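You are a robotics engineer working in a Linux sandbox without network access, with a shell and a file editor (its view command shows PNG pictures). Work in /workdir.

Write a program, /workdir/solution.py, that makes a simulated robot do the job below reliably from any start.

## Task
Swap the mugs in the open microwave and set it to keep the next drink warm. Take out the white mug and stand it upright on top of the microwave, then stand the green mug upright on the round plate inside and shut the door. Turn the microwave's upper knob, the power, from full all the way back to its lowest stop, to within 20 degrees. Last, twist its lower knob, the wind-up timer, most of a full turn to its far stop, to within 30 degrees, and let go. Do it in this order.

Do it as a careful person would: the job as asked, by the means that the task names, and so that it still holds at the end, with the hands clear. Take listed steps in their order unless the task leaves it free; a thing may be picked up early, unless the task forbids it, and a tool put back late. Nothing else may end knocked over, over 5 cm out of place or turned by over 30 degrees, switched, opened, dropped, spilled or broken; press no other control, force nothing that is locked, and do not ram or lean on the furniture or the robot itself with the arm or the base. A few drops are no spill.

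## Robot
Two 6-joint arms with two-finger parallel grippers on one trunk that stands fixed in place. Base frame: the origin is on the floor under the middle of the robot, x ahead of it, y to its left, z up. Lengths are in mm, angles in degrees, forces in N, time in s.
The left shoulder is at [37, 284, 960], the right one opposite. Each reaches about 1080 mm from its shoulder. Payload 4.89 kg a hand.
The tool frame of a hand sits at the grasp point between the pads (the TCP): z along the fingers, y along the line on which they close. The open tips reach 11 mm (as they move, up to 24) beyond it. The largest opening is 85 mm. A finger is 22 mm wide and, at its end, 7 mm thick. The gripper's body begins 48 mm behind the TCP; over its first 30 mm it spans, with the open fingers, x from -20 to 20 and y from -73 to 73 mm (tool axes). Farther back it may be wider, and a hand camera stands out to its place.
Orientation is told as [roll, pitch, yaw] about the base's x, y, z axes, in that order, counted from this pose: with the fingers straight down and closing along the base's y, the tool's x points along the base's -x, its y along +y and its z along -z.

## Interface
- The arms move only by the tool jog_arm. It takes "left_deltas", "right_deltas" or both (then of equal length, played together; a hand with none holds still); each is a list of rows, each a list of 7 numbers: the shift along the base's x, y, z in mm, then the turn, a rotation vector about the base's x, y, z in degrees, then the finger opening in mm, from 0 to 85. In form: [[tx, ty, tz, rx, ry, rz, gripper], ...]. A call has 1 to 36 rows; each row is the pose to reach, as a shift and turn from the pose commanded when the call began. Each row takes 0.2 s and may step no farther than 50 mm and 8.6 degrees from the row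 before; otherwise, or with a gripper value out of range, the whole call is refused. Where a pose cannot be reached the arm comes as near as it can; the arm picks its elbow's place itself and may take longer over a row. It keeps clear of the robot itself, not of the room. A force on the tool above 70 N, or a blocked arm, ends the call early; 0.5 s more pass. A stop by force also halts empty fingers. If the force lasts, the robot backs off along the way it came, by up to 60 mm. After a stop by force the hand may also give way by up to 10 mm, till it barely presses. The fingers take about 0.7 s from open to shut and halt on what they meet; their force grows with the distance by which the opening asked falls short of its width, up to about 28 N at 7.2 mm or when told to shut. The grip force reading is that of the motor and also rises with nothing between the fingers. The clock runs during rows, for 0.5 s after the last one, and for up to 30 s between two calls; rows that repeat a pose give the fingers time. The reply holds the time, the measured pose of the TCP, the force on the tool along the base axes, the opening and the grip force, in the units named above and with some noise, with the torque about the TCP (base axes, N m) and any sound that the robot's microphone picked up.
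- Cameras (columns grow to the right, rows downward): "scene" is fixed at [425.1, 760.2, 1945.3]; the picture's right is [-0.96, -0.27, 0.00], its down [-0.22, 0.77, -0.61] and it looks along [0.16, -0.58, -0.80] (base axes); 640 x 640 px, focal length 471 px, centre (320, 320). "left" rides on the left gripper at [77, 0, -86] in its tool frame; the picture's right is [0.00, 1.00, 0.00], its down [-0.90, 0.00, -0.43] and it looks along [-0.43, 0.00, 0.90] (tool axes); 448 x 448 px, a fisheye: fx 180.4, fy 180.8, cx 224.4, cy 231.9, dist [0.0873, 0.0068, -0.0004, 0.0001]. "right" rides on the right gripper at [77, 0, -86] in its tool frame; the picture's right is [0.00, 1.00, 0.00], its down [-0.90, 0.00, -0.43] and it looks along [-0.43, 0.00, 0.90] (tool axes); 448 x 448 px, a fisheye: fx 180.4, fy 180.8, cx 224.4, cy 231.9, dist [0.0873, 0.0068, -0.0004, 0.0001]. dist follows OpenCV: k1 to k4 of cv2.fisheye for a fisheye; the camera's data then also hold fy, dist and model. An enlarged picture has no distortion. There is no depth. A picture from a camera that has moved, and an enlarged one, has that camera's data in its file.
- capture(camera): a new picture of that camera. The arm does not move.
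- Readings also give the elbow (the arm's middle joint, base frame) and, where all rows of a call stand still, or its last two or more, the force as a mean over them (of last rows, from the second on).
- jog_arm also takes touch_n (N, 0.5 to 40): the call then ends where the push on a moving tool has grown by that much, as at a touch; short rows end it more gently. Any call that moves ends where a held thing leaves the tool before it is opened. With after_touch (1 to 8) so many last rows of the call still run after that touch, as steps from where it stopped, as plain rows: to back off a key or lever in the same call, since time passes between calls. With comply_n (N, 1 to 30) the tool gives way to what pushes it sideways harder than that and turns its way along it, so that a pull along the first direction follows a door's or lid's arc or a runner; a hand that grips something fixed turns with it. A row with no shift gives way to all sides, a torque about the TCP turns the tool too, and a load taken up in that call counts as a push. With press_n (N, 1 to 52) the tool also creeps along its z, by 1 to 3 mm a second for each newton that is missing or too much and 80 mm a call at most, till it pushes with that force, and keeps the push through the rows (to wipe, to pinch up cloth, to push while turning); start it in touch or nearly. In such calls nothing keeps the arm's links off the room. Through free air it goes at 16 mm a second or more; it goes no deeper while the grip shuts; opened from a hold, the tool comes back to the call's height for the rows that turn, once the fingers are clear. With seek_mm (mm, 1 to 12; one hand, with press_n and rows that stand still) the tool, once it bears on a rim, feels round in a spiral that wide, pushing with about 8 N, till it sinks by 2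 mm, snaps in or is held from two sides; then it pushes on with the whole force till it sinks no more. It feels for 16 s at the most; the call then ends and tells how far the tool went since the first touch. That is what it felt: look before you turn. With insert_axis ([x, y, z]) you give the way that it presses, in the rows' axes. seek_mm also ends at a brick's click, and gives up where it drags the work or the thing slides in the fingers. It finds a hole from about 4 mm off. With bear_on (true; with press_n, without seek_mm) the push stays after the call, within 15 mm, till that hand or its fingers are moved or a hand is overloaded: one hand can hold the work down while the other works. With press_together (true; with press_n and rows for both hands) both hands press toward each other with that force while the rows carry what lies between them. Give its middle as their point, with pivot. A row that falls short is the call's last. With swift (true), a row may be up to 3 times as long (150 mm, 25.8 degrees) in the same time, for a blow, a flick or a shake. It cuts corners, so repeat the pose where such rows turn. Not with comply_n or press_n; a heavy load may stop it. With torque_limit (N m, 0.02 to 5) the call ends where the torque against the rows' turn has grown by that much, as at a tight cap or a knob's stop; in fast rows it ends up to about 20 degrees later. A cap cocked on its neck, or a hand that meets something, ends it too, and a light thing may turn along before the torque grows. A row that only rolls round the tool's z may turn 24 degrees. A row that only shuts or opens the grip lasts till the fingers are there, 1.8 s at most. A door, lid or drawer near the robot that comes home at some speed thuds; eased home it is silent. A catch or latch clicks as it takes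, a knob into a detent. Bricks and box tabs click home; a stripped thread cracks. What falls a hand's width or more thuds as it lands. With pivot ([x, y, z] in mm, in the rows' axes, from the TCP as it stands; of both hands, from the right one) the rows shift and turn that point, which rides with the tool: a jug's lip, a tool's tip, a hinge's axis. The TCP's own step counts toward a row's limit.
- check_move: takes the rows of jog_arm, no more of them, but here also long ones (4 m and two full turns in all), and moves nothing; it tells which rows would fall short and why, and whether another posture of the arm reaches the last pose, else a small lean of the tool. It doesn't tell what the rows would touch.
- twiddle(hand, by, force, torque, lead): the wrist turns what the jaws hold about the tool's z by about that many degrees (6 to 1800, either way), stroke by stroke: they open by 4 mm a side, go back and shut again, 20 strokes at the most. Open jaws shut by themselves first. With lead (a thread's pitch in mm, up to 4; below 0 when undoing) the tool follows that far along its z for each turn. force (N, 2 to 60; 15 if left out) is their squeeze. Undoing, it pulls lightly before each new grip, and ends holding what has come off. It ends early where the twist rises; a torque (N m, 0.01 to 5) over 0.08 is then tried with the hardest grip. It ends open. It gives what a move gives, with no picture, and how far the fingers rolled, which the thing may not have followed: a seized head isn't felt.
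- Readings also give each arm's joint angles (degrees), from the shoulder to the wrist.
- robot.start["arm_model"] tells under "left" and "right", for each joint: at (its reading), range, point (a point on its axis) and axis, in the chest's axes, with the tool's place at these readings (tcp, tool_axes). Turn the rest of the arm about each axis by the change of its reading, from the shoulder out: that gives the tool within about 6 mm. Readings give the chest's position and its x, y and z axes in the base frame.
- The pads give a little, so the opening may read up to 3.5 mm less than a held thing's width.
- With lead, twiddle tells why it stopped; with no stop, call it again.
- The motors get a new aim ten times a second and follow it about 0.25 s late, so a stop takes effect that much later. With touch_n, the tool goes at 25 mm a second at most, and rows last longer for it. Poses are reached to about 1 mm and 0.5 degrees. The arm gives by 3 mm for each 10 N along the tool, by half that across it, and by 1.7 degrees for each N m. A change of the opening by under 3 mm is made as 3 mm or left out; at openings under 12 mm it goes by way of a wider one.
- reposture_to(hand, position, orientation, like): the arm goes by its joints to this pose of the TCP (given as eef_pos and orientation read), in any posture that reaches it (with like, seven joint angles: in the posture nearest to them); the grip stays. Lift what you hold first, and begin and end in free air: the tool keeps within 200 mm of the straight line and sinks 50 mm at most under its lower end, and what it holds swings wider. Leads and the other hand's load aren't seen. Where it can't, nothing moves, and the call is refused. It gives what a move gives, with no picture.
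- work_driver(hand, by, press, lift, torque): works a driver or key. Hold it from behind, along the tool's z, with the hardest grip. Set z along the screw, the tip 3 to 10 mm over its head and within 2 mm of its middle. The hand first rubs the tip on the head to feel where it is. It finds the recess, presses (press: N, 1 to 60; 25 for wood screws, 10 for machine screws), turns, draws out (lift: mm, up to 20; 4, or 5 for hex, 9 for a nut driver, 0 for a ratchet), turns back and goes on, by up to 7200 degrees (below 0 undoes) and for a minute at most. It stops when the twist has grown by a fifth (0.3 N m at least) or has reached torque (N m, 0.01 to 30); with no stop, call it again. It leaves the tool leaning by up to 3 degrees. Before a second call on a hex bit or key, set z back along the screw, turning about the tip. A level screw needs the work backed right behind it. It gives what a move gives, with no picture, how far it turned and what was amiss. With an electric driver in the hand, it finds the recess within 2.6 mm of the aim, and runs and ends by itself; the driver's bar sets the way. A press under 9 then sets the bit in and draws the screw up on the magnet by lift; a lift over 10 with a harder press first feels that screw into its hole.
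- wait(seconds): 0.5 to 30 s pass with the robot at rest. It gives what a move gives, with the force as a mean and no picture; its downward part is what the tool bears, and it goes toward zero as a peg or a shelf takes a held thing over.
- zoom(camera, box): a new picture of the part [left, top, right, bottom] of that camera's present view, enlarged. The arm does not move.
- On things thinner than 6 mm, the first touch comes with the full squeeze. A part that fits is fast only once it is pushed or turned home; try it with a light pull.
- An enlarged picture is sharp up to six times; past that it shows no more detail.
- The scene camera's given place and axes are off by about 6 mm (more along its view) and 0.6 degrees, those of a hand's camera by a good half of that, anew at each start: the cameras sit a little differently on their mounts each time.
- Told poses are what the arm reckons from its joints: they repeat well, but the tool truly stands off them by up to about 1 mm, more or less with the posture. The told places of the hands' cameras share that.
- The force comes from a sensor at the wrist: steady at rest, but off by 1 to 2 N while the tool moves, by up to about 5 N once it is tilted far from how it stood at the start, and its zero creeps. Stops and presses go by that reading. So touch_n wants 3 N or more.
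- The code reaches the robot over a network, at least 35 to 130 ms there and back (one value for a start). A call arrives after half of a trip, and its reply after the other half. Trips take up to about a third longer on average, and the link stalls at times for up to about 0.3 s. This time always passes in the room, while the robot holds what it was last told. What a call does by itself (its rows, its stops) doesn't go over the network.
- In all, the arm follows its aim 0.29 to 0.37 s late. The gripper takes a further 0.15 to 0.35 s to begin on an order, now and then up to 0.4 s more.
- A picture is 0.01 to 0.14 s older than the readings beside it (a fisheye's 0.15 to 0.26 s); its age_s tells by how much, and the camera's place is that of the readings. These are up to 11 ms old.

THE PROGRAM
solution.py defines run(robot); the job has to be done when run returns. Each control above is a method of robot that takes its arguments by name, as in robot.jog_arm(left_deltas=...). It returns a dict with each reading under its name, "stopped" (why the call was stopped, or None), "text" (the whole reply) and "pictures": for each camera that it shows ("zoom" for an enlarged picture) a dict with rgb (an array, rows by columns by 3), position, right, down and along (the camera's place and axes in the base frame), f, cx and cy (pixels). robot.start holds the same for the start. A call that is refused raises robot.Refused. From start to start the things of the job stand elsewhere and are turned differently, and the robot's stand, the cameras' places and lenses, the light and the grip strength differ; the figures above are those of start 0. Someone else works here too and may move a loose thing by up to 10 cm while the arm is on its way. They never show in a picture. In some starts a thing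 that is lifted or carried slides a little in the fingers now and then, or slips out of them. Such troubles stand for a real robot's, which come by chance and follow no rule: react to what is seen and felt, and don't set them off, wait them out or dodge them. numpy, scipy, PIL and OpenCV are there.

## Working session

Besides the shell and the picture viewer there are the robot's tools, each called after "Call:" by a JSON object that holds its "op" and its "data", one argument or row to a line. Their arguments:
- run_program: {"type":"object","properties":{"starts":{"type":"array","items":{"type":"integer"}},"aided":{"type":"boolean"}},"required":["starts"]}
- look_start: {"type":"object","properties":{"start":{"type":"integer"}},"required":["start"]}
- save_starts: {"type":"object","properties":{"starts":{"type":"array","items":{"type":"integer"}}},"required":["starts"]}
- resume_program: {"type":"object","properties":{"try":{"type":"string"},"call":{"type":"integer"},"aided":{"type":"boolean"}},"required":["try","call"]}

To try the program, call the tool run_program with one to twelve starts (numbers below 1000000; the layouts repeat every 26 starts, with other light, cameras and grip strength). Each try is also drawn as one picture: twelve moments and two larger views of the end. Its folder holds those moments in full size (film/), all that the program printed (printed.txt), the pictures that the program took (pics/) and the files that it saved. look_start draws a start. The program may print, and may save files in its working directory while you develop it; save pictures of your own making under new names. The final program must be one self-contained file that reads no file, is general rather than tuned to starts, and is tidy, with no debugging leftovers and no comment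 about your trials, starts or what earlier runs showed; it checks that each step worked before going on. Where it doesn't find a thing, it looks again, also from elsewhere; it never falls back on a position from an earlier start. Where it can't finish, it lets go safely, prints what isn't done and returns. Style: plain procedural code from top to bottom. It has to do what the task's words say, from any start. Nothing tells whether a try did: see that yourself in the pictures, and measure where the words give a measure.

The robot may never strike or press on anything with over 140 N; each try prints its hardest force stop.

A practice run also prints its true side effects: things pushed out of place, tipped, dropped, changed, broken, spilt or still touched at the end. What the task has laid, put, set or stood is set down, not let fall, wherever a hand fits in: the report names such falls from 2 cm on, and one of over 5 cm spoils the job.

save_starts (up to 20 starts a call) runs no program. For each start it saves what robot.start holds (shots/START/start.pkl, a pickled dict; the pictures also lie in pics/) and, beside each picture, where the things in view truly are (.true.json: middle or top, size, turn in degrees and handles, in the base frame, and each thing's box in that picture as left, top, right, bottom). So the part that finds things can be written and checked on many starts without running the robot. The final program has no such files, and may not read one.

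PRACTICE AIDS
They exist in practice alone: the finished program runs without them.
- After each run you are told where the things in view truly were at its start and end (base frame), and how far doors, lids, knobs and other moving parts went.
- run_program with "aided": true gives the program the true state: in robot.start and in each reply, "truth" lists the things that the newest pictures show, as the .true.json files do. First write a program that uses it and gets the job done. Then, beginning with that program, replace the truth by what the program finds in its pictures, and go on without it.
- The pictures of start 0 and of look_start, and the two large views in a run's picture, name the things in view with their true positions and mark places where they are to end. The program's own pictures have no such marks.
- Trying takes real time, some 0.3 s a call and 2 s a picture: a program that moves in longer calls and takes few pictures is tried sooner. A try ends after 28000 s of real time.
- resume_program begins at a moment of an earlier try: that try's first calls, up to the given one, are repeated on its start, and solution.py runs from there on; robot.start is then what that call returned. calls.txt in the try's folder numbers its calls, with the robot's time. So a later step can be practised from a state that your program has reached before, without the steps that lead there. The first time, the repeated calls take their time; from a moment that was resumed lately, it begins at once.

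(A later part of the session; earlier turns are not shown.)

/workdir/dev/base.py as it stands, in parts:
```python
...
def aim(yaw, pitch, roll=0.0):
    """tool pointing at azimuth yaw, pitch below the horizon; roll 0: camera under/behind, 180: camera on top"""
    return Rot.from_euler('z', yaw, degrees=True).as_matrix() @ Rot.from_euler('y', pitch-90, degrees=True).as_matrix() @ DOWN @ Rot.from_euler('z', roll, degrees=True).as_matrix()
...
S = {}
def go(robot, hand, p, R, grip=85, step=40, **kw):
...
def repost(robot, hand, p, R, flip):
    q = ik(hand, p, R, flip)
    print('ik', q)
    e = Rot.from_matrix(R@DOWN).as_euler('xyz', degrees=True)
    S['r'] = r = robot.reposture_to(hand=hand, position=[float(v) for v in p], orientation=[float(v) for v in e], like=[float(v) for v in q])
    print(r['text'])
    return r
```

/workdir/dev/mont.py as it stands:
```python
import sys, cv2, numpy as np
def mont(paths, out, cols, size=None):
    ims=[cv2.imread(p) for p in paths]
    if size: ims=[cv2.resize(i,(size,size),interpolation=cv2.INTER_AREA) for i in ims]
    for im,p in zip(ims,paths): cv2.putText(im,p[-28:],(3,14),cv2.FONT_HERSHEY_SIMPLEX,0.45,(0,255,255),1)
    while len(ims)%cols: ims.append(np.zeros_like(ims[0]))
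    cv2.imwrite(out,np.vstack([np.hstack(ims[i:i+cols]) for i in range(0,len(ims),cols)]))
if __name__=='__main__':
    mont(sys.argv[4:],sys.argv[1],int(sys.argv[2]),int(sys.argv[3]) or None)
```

View /workdir/dev/m1.png

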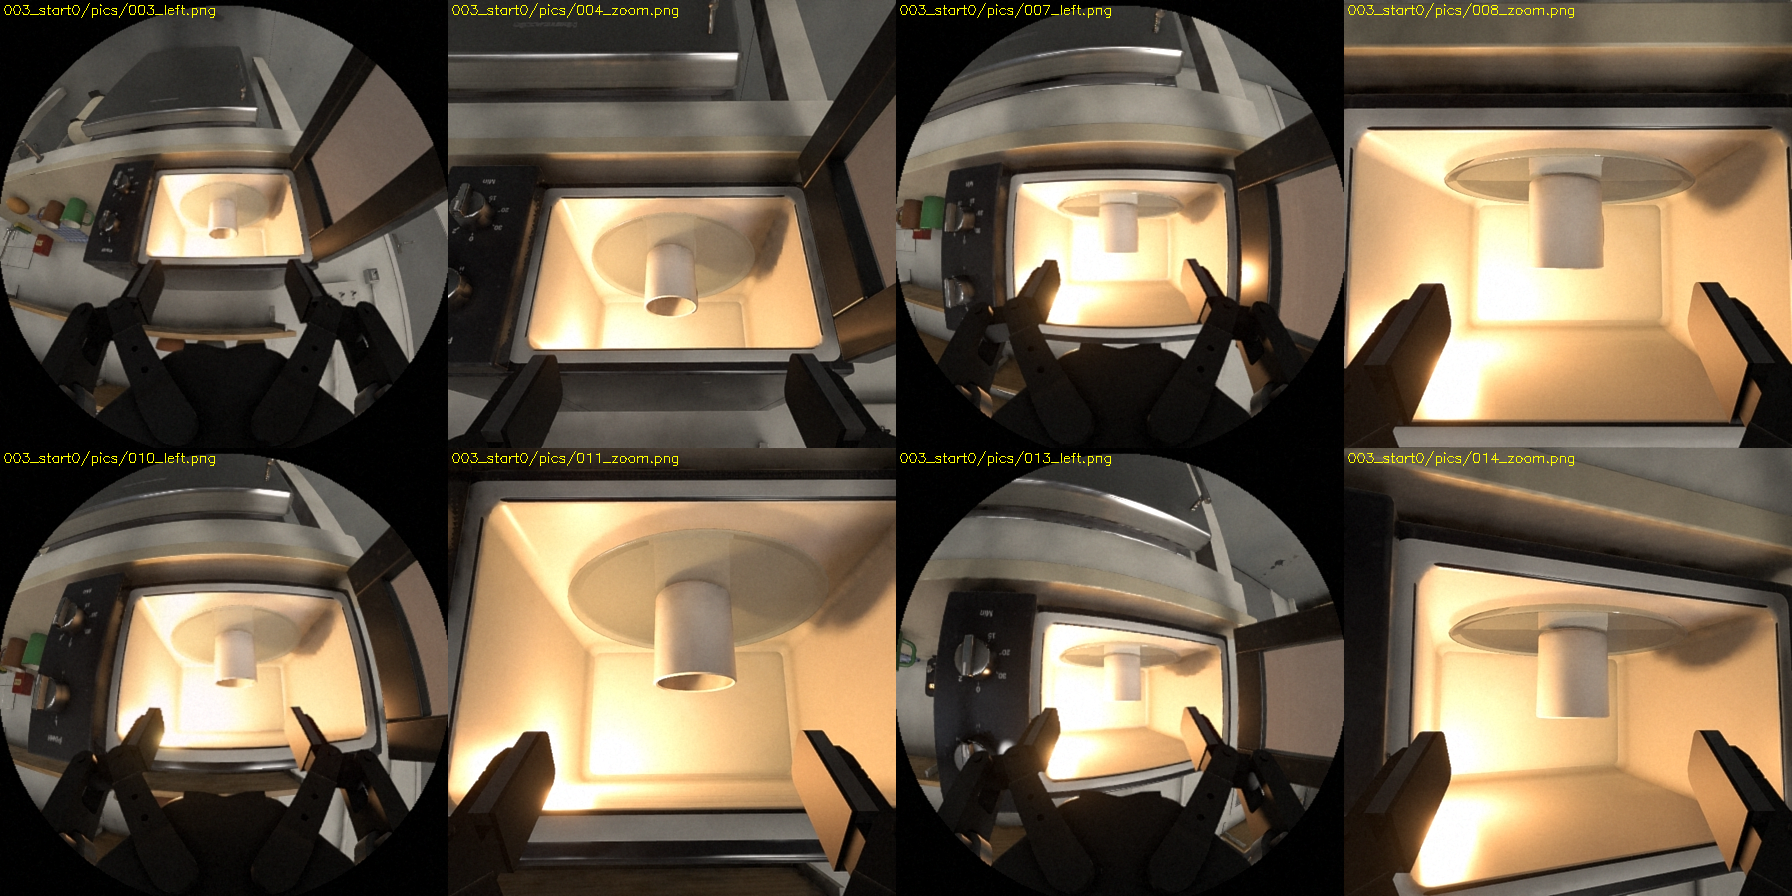

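View /workdir/dev/m2.png

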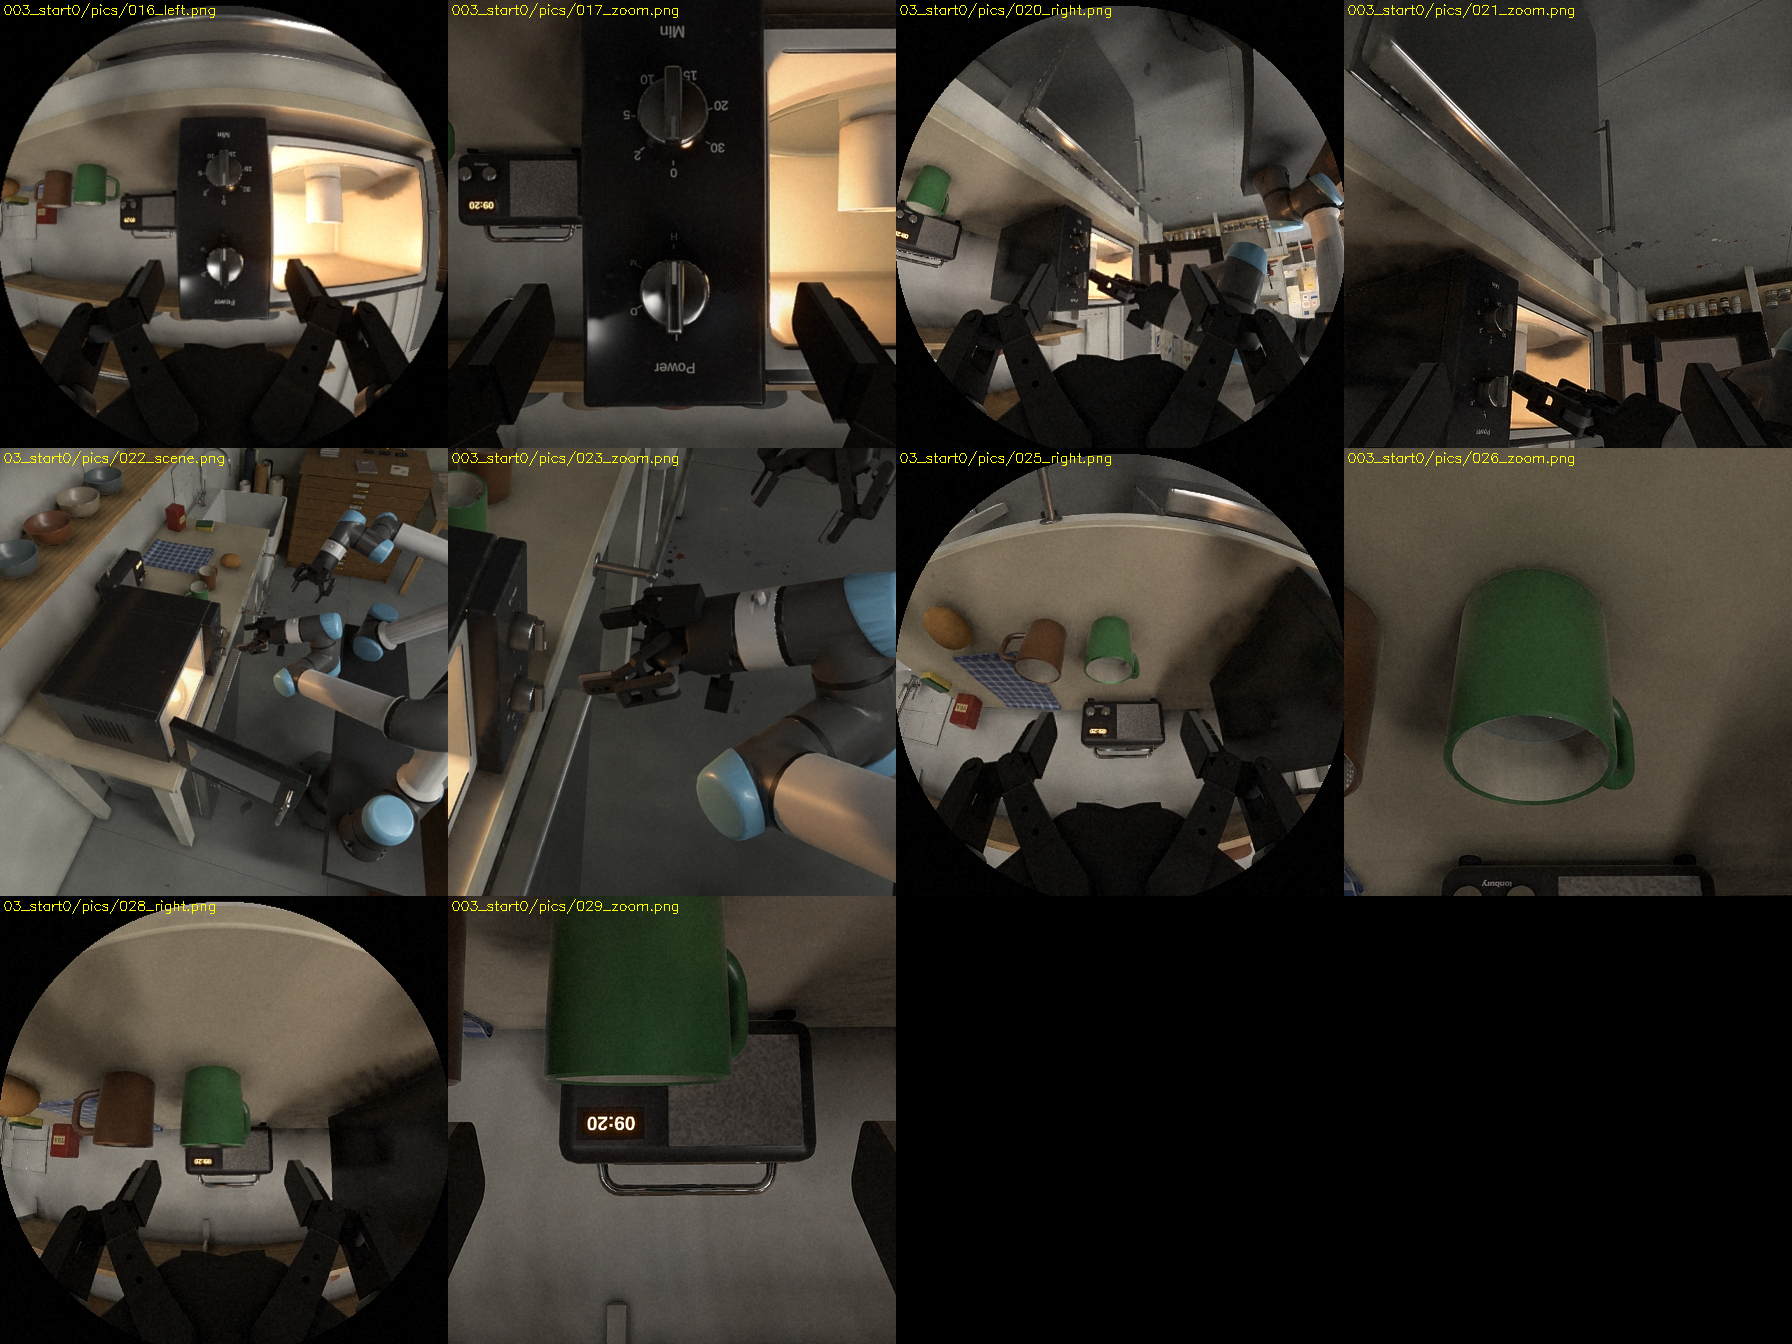

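```bash
cd /workdir && cat > dev/vis.py <<'E'
import numpy as np, cv2, pickle, json
def project(pic, P):
    d = np.asarray(P,float) - pic['position']
    x, y, z = d@pic['right'], d@pic['down'], d@pic['along']
    if pic.get('model')=='fisheye':
        r = np.hypot(x,y)+1e-9; t = np.arctan2(r,z); k = pic['dist']; t2=t*t
        s = t*(1+t2*(k[0]+t2*(k[1]+t2*(k[2]+t2*k[3]))))/r
    else:
        s = 1/np.maximum(z,1e-3)
    return np.stack([pic['cx']+pic['f']*x*s, pic['cy']+pic.get('fy',pic['f'])*y*s],-1)
def ray(pic, uv):
    uv=np.asarray(uv,float)
    x=(uv[...,0]-pic['cx'])/pic['f']; y=(uv[...,1]-pic['cy'])/pic.get('fy',pic['f'])
    if pic.get('model')=='fisheye':
        rd=np.hypot(x,y)+1e-12; ts=np.linspace(0,1.7,400); k=pic['dist']; t2=ts*ts
        t=np.interp(rd,ts*(1+t2*(k[0]+t2*(k[1]+t2*(k[2]+t2*k[3])))),ts)
        x,y,z=x/rd*np.sin(t),y/rd*np.sin(t),np.cos(t)
    else: z=np.ones_like(x)
    d=x[...,None]*pic['right']+y[...,None]*pic['down']+z[...,None]*pic['along']
    return d/np.linalg.norm(d,axis=-1,keepdims=True)
def load(png):
    p=json.load(open(png[:-4]+'.json'))
    for k in ['position','right','down','along','dist']:
        if k in p: p[k]=np.array(p[k])
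    p['rgb']=cv2.imread(png)[...,::-1].copy()
    return p
def rect(pic, origin, U, V, ur, vr, s=2, grid=20, gamma=1.0):
    us=np.arange(ur[0],ur[1],np.sign(ur[1]-ur[0])/s); vs=np.arange(vr[0],vr[1],np.sign(vr[1]-vr[0])/s)
    P=np.array(origin,float)+us[None,:,None]*np.array(U)+vs[:,None,None]*np.array(V)
    uv=project(pic,P).astype(np.float32)
    im=cv2.remap(pic['rgb'],uv[...,0],uv[...,1],cv2.INTER_CUBIC)[...,::-1].copy()
    im=(255*(im/255.)**gamma).astype(np.uint8)
    if grid:
        o=im.copy()
        for u in range(int(np.ceil(min(ur)/grid)*grid),max(ur),grid):
            c=int(abs(u-ur[0])*s); cv2.line(o,(c,0),(c,im.shape[0]),(255,255,0),1); cv2.putText(im,str(u),(c+1,10),0,0.33,(0,255,0),1);cv2.putText(o,str(u),(c+1,10),0,0.33,(0,255,0),1)
        for v in range(int(np.ceil(min(vr)/grid)*grid),max(vr),grid):
            c=int(abs(v-vr[0])*s); cv2.line(o,(0,c),(im.shape[1],c),(255,255,0),1); cv2.putText(im,str(v),(1,c-1),0,0.33,(0,255,0),1);cv2.putText(o,str(v),(1,c-1),0,0.33,(0,255,0),1)
        im=cv2.addWeighted(im,0.75,o,0.25,0)
    return im
def tri(obs):
    A=np.zeros((3,3)); b=np.zeros(3)
    for pic,uv in obs:
        d=ray(pic,uv); M=np.eye(3)-np.outer(d,d); A+=M; b+=M@pic['position']
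    X=np.linalg.solve(A,b)
    return X,[np.round(project(p,X)-uv,1) for p,uv in obs]
E
cat > dev/t2.py <<'E'
import sys; sys.path.insert(0,'dev')
from vis import *
D='runs/003_start0/pics/'
P={k:load(D+k+'.png') for k in ['003_left','004_zoom','007_left','008_zoom','010_left','011_zoom','013_left','014_zoom','016_left','017_zoom','026_zoom','029_zoom','025_right','028_right']}
# corners of the opening, floor-right (y small), floor-left
print(tri([(P['004_zoom'],(553-448,197)),(P['008_zoom'],(1366-1344,127)),(P['011_zoom'],(497-448,499-448)),(P['014_zoom'],(1432-1344,562-448))]))
ims=[rect(P[k],(676,0,0),(0,1,0),(0,0,1),(460,-40),(1270,960),1.8,20,0.7) for k in ['004_zoom','007_left','010_left','016_left']]
cv2.imwrite('dev/m1.png',np.vstack([np.hstack(ims[:2]),np.hstack(ims[2:])]))
E
python3 dev/t2.py
```

```text
(array([ 684.52409861,   97.0499278 , 1014.95834746]), [array([ 5.3, -0.2]), array([-4.2,  0.3]), array([-2. , -0.2]), array([-4.6,  0.7])])
```

View /workdir/dev/m1.png

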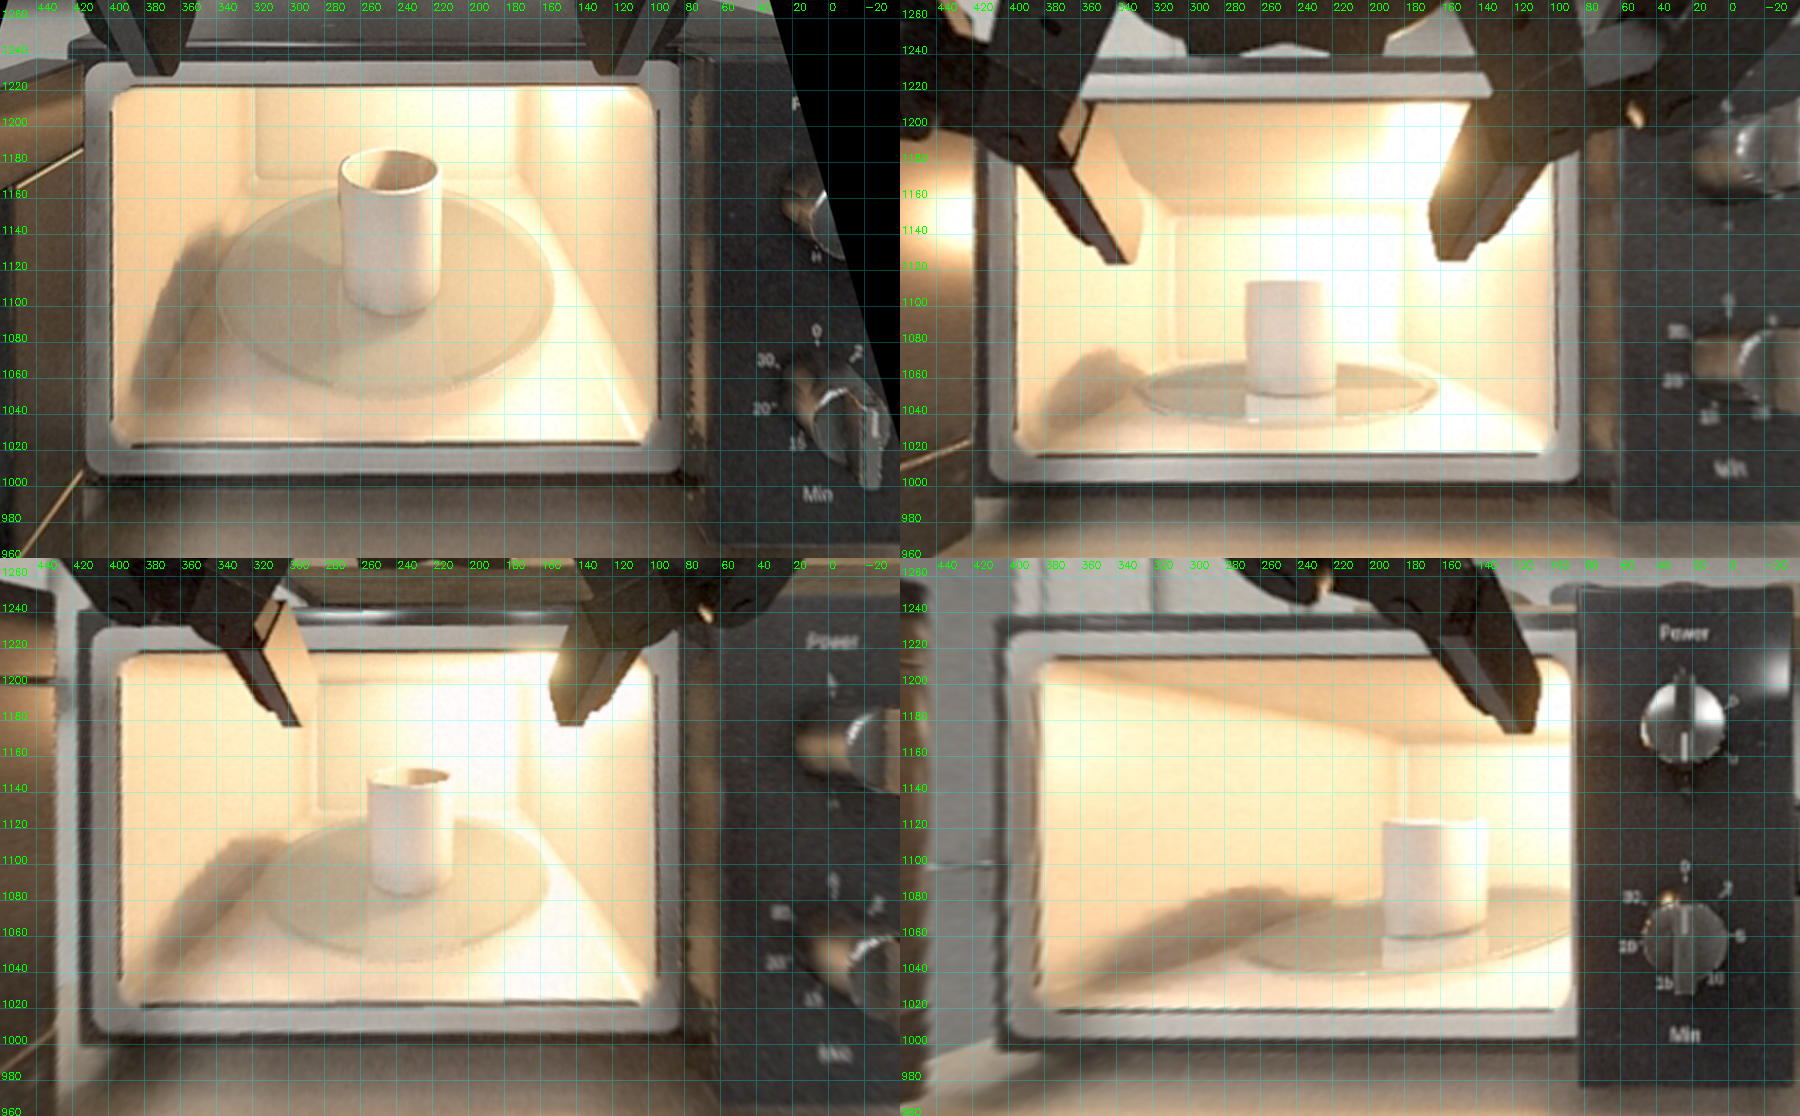

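```bash
cd /workdir && cat dev/base.py > solution.py && cat >> solution.py <<'E'
def snap(robot, cam, box=None, name=''):
    r = robot.capture(camera=cam) if box is None else robot.zoom(camera=cam, box=box)
    print(name, cam, {k:r[k] for k in r if 'eef' in k or 'orient' in k})
    return r['pictures'][cam if box is None else 'zoom']
def project(pic, P):
    d = np.asarray(P,float) - pic['position']
    x, y, z = d@pic['right'], d@pic['down'], d@pic['along']
    r = np.hypot(x,y)+1e-9; t = np.arctan2(r,z); k = pic['dist']; t2=t*t
    s = t*(1+t2*(k[0]+t2*(k[1]+t2*(k[2]+t2*k[3]))))/r
    return np.stack([pic['cx']+pic['f']*x*s, pic['cy']+pic.get('fy',pic['f'])*y*s],-1)
def zoom_at(robot, cam, P, half, name):
    p = snap(robot, cam, None, name)
    u,v = project(p,P)
    return snap(robot, cam, [int(u-half),int(v-half),int(u+half),int(v+half)], name+'z')
def run(robot):
    S['r']=robot.start
    go(robot,'left',[450,200,1400],aim(0,90))
    go(robot,'right',[450,-300,1400],aim(0,90))
    repost(robot,'right',[450,-350,1300],aim(0,10,180),True)
    go(robot,'right',[680,-390,1040],aim(-20,10,180))
    zoom_at(robot,'right',[823,-438,1025],55,'red')
    go(robot,'right',[620,-370,1030],aim(-20,0,180))
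    zoom_at(robot,'right',[823,-438,1025],45,'red2')
    go(robot,'right',[740,-300,1150],aim(0,25,180))
    zoom_at(robot,'right',[843,-288,1025],50,'green')
    go(robot,'right',[500,-330,1200],aim(0,5,180))
    go(robot,'left',[450,120,1350],aim(0,90))
    go(robot,'left',[430,-30,1280],aim(-90,30))
    zoom_at(robot,'left',[440,-330,1220],65,'grip85')
    go(robot,'right',[500,-330,1200],aim(0,5,180),grip=0)
    zoom_at(robot,'left',[440,-330,1220],65,'grip0')
    go(robot,'right',[500,-330,1200],aim(0,5,90),grip=85)
    zoom_at(robot,'left',[440,-330,1220],65,'grip85top')
    go(robot,'right',[500,-330,1200],aim(0,5,90),grip=76)
    zoom_at(robot,'left',[440,-330,1220],65,'grip76top')
    go(robot,'right',[500,-330,1200],aim(0,5,90),grip=30)
    zoom_at(robot,'left',[440,-330,1220],65,'grip30top')
    go(robot,'left',[400,200,1420],aim(0,80))
    go(robot,'right',[560,-150,1100],aim(50,5,180))
    zoom_at(robot,'right',[640,26,1125],60,'knobs')
    zoom_at(robot,'right',[500,430,1125],60,'door')
    go(robot,'right',[560,100,1100],aim(30,0,180))
    zoom_at(robot,'right',[805,243,1080],50,'white')
E
```

```text
(no output)
```

Call:
{"op": "run_program", "data": {
  "starts": [0],
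  "aided": true
}}

```text
start 0: the program ran to its end; ended at 39 s after 38 calls; force stops 0; side effects: none; picture: runs/004_start0/film.png
truly, at the start (base frame, mm): mug middle [821.0, 254.0, 1077.0], turned 36.0 degrees; microwave top top [848.0, 200.0, 1250.0], turned -90.0 degrees; mug middle [843.0, -288.0, 1025.0], turned 45.0 degrees; microwave door middle [482.0, 444.0, 1121.0], turned to 100.0 degrees (shut 0.0, open 100.0); microwave power dial middle [640.0, 26.0, 1174.0], turned to 180.0 degrees (shut 0.0, open 180.0); microwave timer dial middle [640.0, 26.0, 1077.0], turned to 0.0 degrees (shut 0.0, open 300.0)
truly, at the end (base frame, mm): mug middle [821.0, 254.0, 1077.0], turned 36.0 degrees; microwave top top [848.0, 200.0, 1250.0], turned -90.0 degrees; mug middle [843.0, -288.0, 1025.0], turned 45.0 degrees; microwave door middle [482.0, 444.0, 1121.0], turned to 100.0 degrees (shut 0.0, open 100.0); microwave power dial middle [640.0, 26.0, 1174.0], turned to 180.0 degrees (shut 0.0, open 180.0); microwave timer dial middle [640.0, 26.0, 1077.0], turned to 0.0 degrees (shut 0.0, open 300.0); microwave turntable middle [834.0, 247.0, 1028.0], turned to -0.0 degrees (shut 0.0, open 90.0)
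truly, parts that move: microwave door turns from 0 (shut) to 100 (open) degrees: 100 at the start, 100 to 100 on the way, 100 at the end; microwave power dial turns from 0 (shut) to 180 (open) degrees: 180 at the start, 180 to 180 on the way, 180 at the end; microwave timer dial turns from 0 (shut) to 300 (open) degrees: 0 at the start, 0 to 0 on the way, 0 at the end; radio tuning knob turns from 0 (shut) to 270 (open) degrees: 0 at the start, 0 to 0 on the way, 0 at the end; radio volume knob turns from 0 (shut) to 270 (open) degrees: 0 at the start, 0 to 0 on the way, 0 at the end; microwave turntable turns from 0 (shut) to 90 (open) degrees: -0 at the start, -0 to -0 on the way, -0 at the end
.0, 1.0]]
right to [ 680 -390 1040] -> [679.4, -389.6, 1039.4] [-3.1, 9.4, 0.0, 111.1, 20.0, -106.8, 3.1] stop None F [-2.9, 1.0, 0.0] M [0.03, -0.09, 0.01] w 85.2 t 10.1 []
red right {}
redz right {}
right to [ 620 -370 1030] -> [620.3, -370.2, 1031.2] [-0.1, 4.5, 0.0, 125.7, 40.3, -110.1, -0.3] stop None F [-2.1, 1.1, 0.1] M [0.08, 0.0, -0.08] w 85.2 t 11.4 []
red2 right {}
red2z right {}
right to [ 740 -300 1150] -> [739.9, -300.1, 1149.0] [-1.7, 14.9, 0.0, 79.2, -21.2, -88.5, -0.4] stop None F [-1.7, 0.6, -0.6] M [0.04, -0.19, -0.12] w 85.2 t 13.3 []
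green right {}
greenz right {}
right to [ 500 -330 1200] -> [500.0, -329.5, 1199.5] [-13.5, -29.8, 0.0, 121.2, -3.4, -76.3, -1.1] stop None F [-1.8, 2.0, 0.2] M [0.05, 0.01, -0.31] w 85.2 t 15.7 []
left to [ 450  120 1350] -> [450.3, 119.5, 1350.3] [21.9, 5.9, 0.0, 51.7, 57.4, 90.1, 21.8] stop None F [0.4, 0.6, 0.4] M [-0.09, 0.08, 0.0] w 85.2 t 17.0 []
left to [ 430  -30 1280] -> [429.2, -29.5, 1280.0] [15.2, -8.6, 0.0, 102.0, 118.5, 33.0, -60.7] stop None F [1.6, 3.1, 4.5] M [0.39, 0.1, -0.22] w 85.2 t 20.5 []
grip85 left {}
grip85z left {}
right to [ 500 -330 1200] -> [499.7, -330.7, 1200.8] [-13.9, -29.9, 0.0, 121.1, -3.7, -76.0, -1.2] stop None F [-2.1, 1.5, 0.6] M [0.06, 0.06, -0.27] w 0.0 t 22.3 []
grip0 left {}
grip0z left {}
right to [ 500 -330 1200] -> [500.0, -330.5, 1199.8] [-13.3, -29.6, 0.0, 120.8, -4.1, -77.0, -91.5] stop None F [-2.3, 1.7, 0.5] M [0.05, 0.08, -0.23] w 85.2 t 25.9 []
grip85top left {}
grip85topz left {}
right to [ 500 -330 1200] -> [500.6, -329.3, 1200.0] [-13.4, -29.6, 0.0, 121.0, -3.7, -76.5, -90.9] stop None F [-2.1, 1.9, 0.0] M [0.03, -0.01, -0.3] w 76.5 t 27.6 []
grip76top left {}
grip76topz left {}
right to [ 500 -330 1200] -> [499.7, -330.4, 1199.8] [-13.8, -29.9, 0.0, 121.1, -3.7, -76.2, -91.1] stop None F [-1.8, 2.2, 0.6] M [0.04, 0.08, -0.34] w 30.0 t 29.4 []
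grip30top left {}
grip30topz left {}
left to [ 400  200 1420] -> [399.5, 200.0, 1420.9] [15.2, -6.6, 0.0, 55.1, 58.4, 92.5, 15.2] stop None F [0.4, -0.3, 0.6] M [0.06, 0.07, -0.01] w 85.2 t 32.9 []
right to [ 560 -150 1100] -> [559.3, -149.5, 1100.4] [-8.2, -1.2, 0.0, 115.8, 14.3, -31.9, -8.9] stop None F [0.1, 4.2, 3.6] M [-0.37, 0.34, -0.42] w 85.2 t 36.2 []
knobs right {}
knobsz right {}
door right {}
doorz right {}
right to [ 560  100 1100] -> [560.4, 99.7, 1099.5] [38.2, 16.5, 0.0, 98.9, 25.7, -98.2, -0.1] stop None F [-1.3, 3.2, 2.5] M [-0.09, 0.34, -0.54] w 85.2 t 38.8 []
white right {}
whitez right {}
```

```bash
cd /workdir && head -30 runs/004_start0/printed.txt; python3 dev/mont.py dev/m1.png 4 448 $(ls runs/004_start0/pics/*zoom.png) 
```

```text
left to [ 450  200 1400] -> [449.7, 199.9, 1399.7] [12.0, 4.5, 0.0, 44.3, 48.5, 90.0, 11.9] stop None F [0.1, 0.0, -0.3] M [-0.01, 0.02, 0.01] w 85.2 t 1.7 []
right to [ 450 -300 1400] -> [449.8, -300.0, 1399.6] [-2.2, -1.5, 0.0, 50.5, 49.0, 89.8, -2.2] stop None F [0.1, 0.1, 0.2] M [0.02, 0.01, -0.02] w 85.2 t 3.6 []
ik [-28.56257549 -35.77998782   0.         105.59233244 -31.5394758
 -61.91021631  -5.40006479]
time: 7.5
left_eef_pos: [449.8, 200.0, 1399.6]
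left_orientation: [0.0, 0.1, -0.1]
left_contact_force: [0.0, 0.4, -0.3]
left_moment: [-0.06, 0.02, 0.0]
left_gripper_width: 85.2
left_grasp_force: 0.1
left_joint angles: [12.0, 4.4, 0.0, 44.4, 48.7, 90.0, 11.9]
left_elbow: [90.0, 406.0, 1384.0]
right_eef_pos: [450.2, -350.0, 1300.3]
right_orientation: [-0.6, 80.0, 179.6]
right_contact_force: [-1.8, 2.3, 0.6]
right_moment: [0.0, 0.04, -0.34]
right_gripper_width: 85.2
right_grasp_force: 0.0
right_joint angles: [-28.9, -35.8, 0.0, 105.6, -31.6, -61.3, -5.4]
right_elbow: [-153.9, -294.0, 1305.0]
chest position: [0.1, 0.0, 960.0]
chest axes: [[1.0, 0.0, 0.0], [0.0, 1.0, 0.0], [0.0, 0.0, 1.0]]
right to [ 680 -390 1040] -> [679.4, -389.6, 1039.4] [-3.1, 9.4, 0.0, 111.1, 20.0, -106.8, 3.1] stop None F [-2.9, 1.0, 0.0] M [0.03, -0.09, 0.01] w 85.2 t 10.1 []
red right {}
redz right {}
right to [ 620 -370 1030] -> [620.3, -370.2, 1031.2] [-0.1, 4.5, 0.0, 125.7, 40.3, -110.1, -0.3] stop None F [-2.1, 1.1, 0.1] M [0.08, 0.0, -0.08] w 85.2 t 11.4 []
red2 right {}
red2z right {}
right to [ 740 -300 1150] -> [739.9, -300.1, 1149.0] [-1.7, 14.9, 0.0, 79.2, -21.2, -88.5, -0.4] stop None F [-1.7, 0.6, -0.6] M [0.04, -0.19, -0.12] w 85.2 t 13.3 []
```

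View /workdir/dev/m1.png

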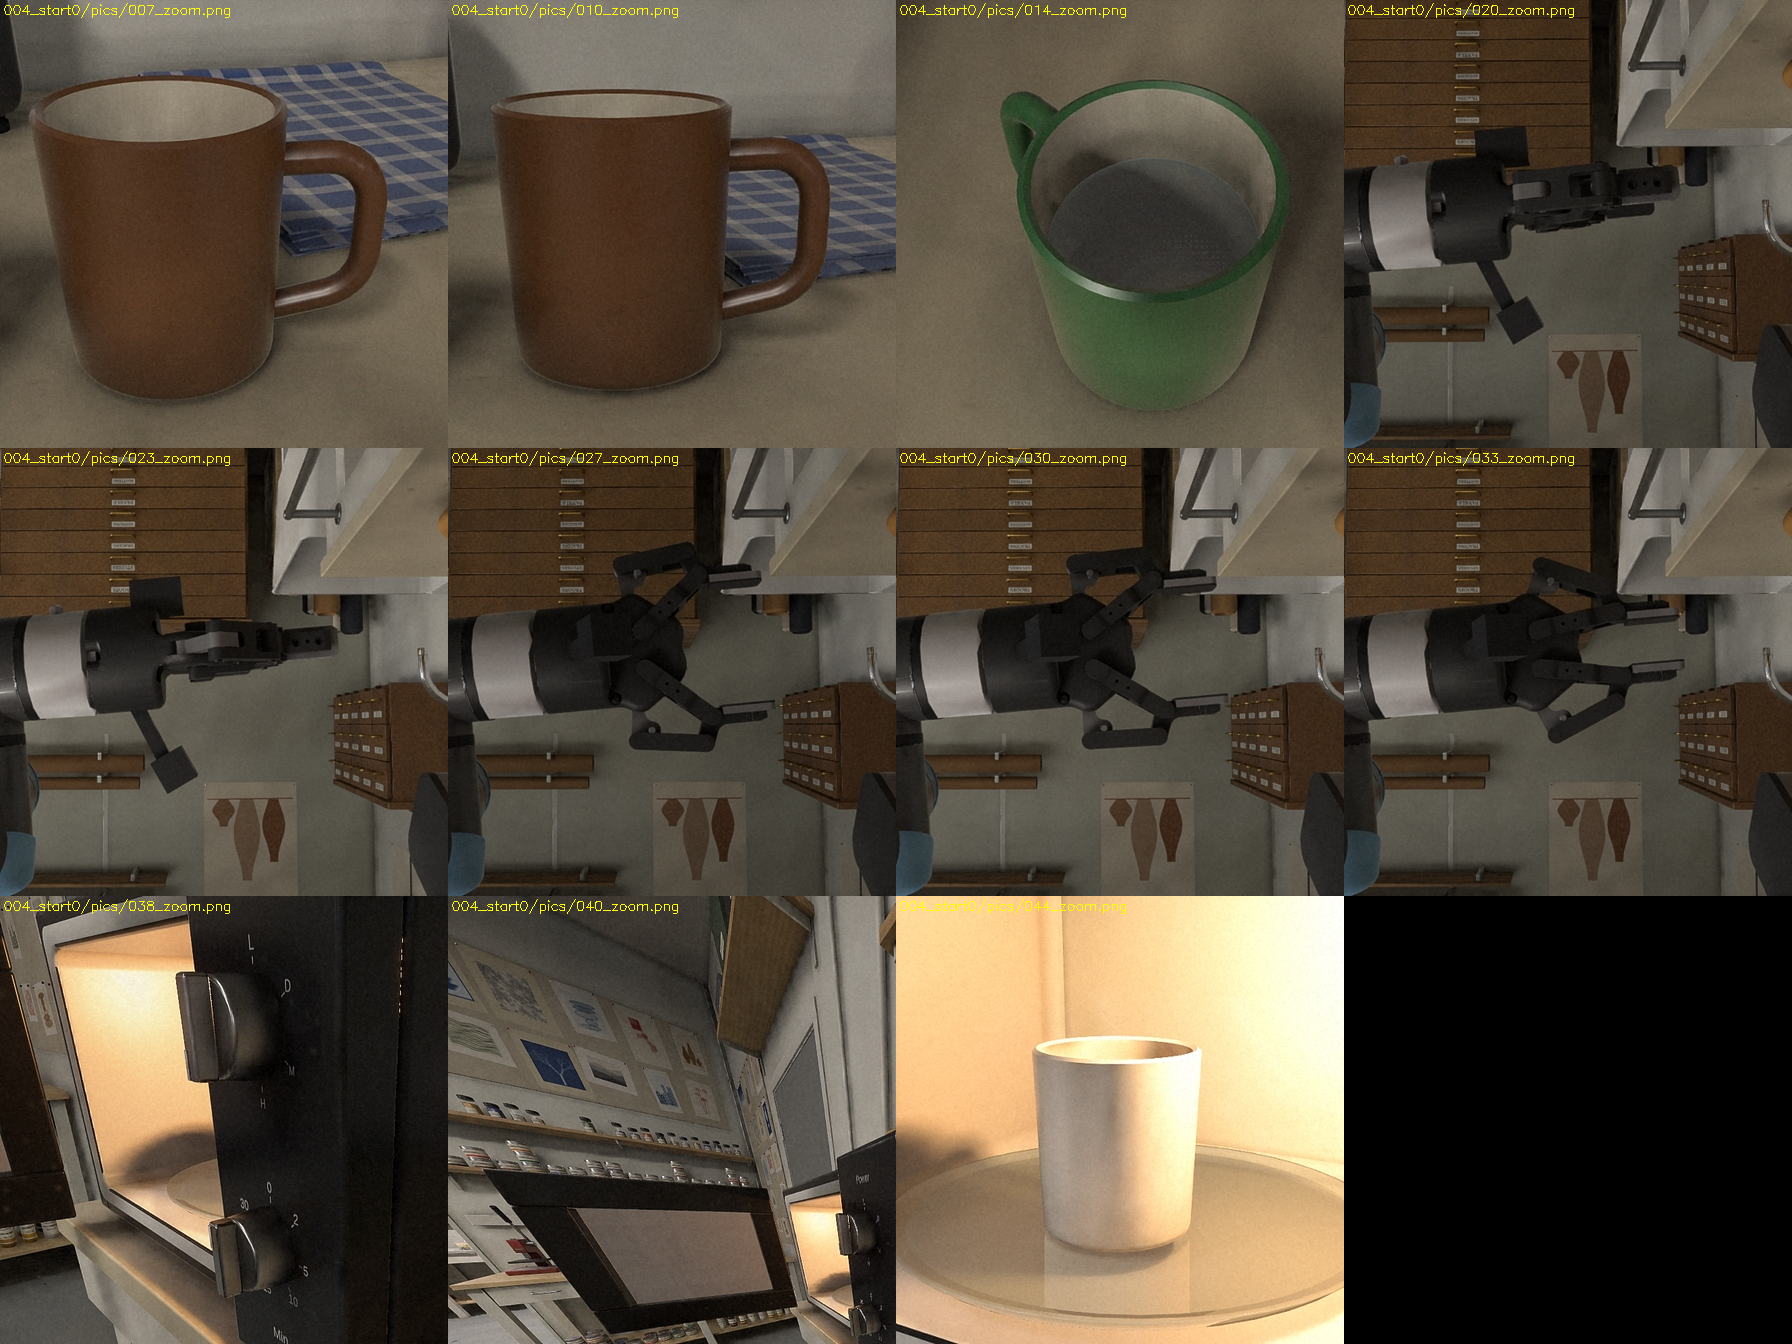

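```bash
cd /workdir && cat > dev/t2.py <<'E'
import sys; sys.path.insert(0,'dev')
from vis import *
from base import aim
D='runs/004_start0/pics/'
L=lambda k: load(D+k+'_zoom.png')
h=np.array([np.cos(np.radians(-110)),np.sin(np.radians(-110)),0])
c=np.array([823,-438,980])-19.5*h
a=rect(L('010'),c,h,(0,0,1),(-50,90),(105,-15),5,10,0.7)
R=aim(0,5,180); t=np.array([500,-330,1200.])
b=rect(L('020'),t,R[:,2],R[:,0],(-200,40),(120,-80),3,10,0.5)
R2=aim(0,5,90)
c2=rect(L('027'),t,R2[:,2],R2[:,1],(-200,40),(100,-100),3,10,0.5)
d=rect(L('030'),t,R2[:,2],R2[:,1],(-200,40),(100,-100),3,10,0.5)
e=rect(L('033'),t,R2[:,2],R2[:,1],(-200,33),(100,-100),3,10,0.5)
def pad(i,w): return np.pad(i,((0,0),(0,w-i.shape[1]),(0,0)))
cv2.imwrite('dev/m1.png',np.vstack([np.hstack([pad(a,720),b]),np.hstack([c2,pad(e,720)])]))
E
python3 dev/t2.py
```

```text
(no output)
```

View /workdir/dev/m1.png

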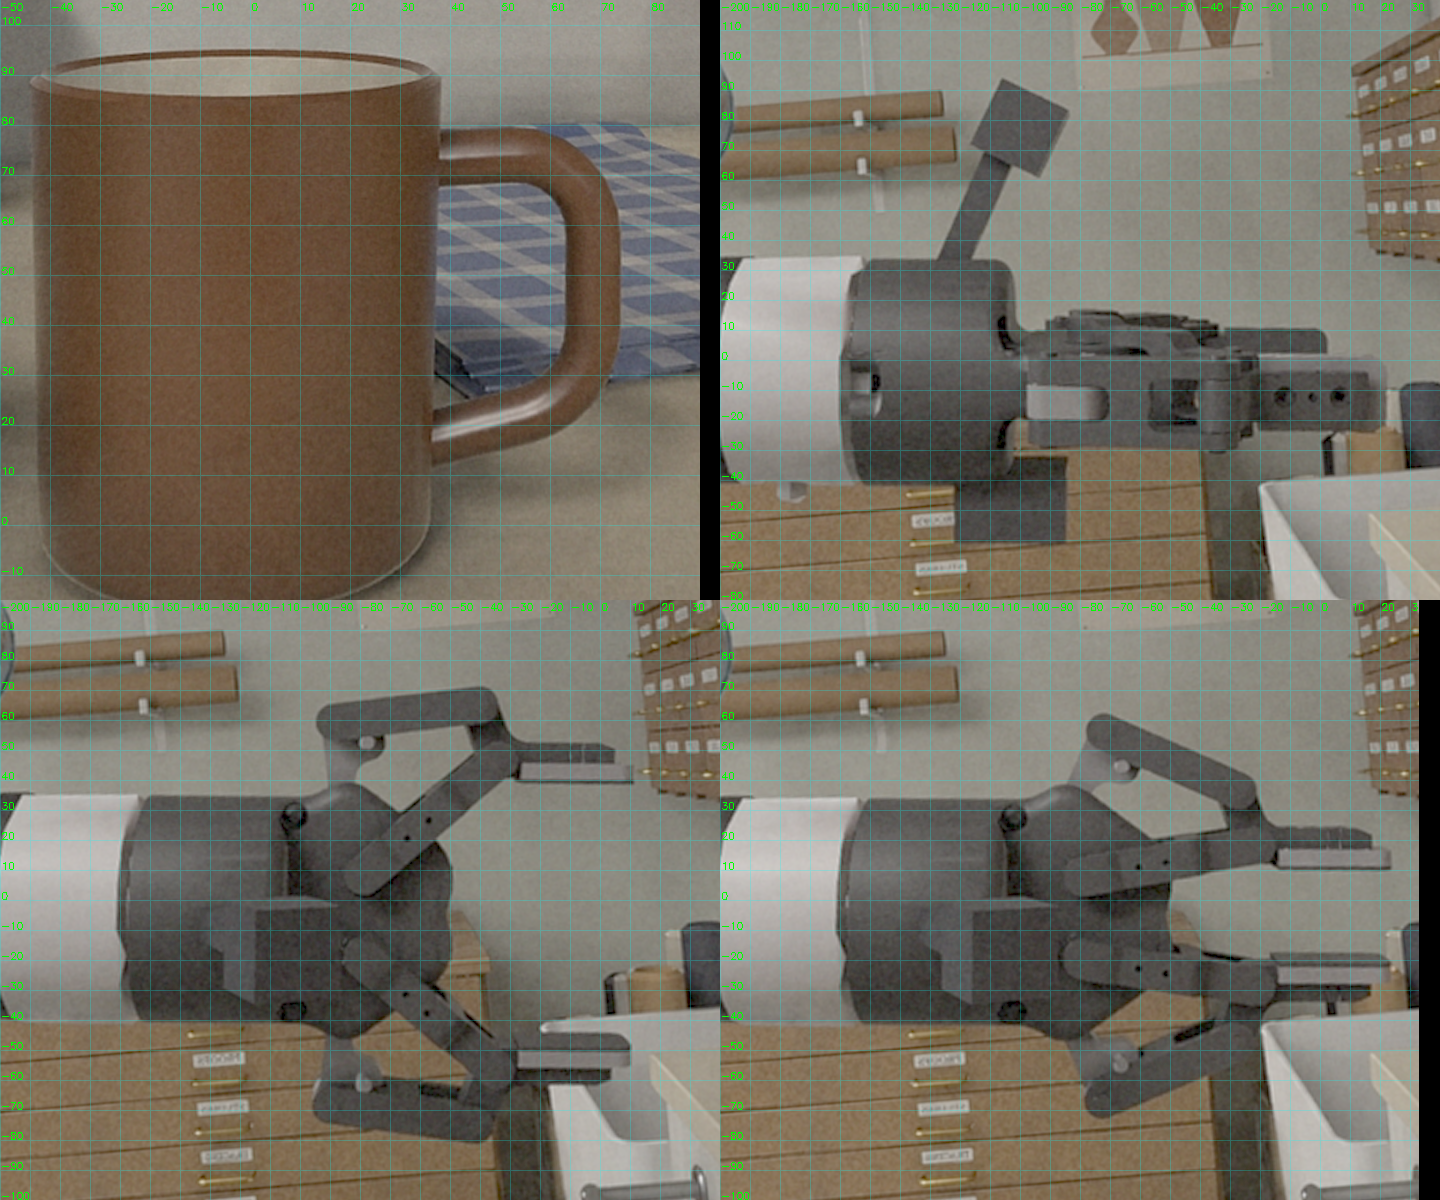

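```bash
cd /workdir && cat > dev/t2.py <<'E'
import sys; sys.path.insert(0,'dev')
from vis import *
def crop(f,x,y,h,g=0.5):
    im=cv2.imread(f); im=np.pad(im,((200,200),(200,200),(0,0)))[y-h+200:y+h+200,x-h+200:x+h+200]
    im=cv2.resize(im,(480,480),interpolation=cv2.INTER_CUBIC); return (255*(im/255.)**g).astype(np.uint8)
ims=[crop('shots/22/pics/000_scene.png',470,80,90),crop('shots/24/pics/000_scene.png',420,120,120),crop('shots/5/pics/000_scene.png',170,170,130),crop('shots/12/pics/000_scene.png',260,190,120),
crop('runs/003_start0/pics/023_zoom.png',230,200,110),crop('runs/003_start0/pics/020_right.png',240,290,70),crop('shots/14/pics/000_scene.png',220,200,130),crop('shots/16/pics/000_scene.png',100,190,100)]
cv2.imwrite('dev/m1.png',np.vstack([np.hstack(ims[:4]),np.hstack(ims[4:])]))
E
python3 dev/t2.py
```

```text
(no output)
```

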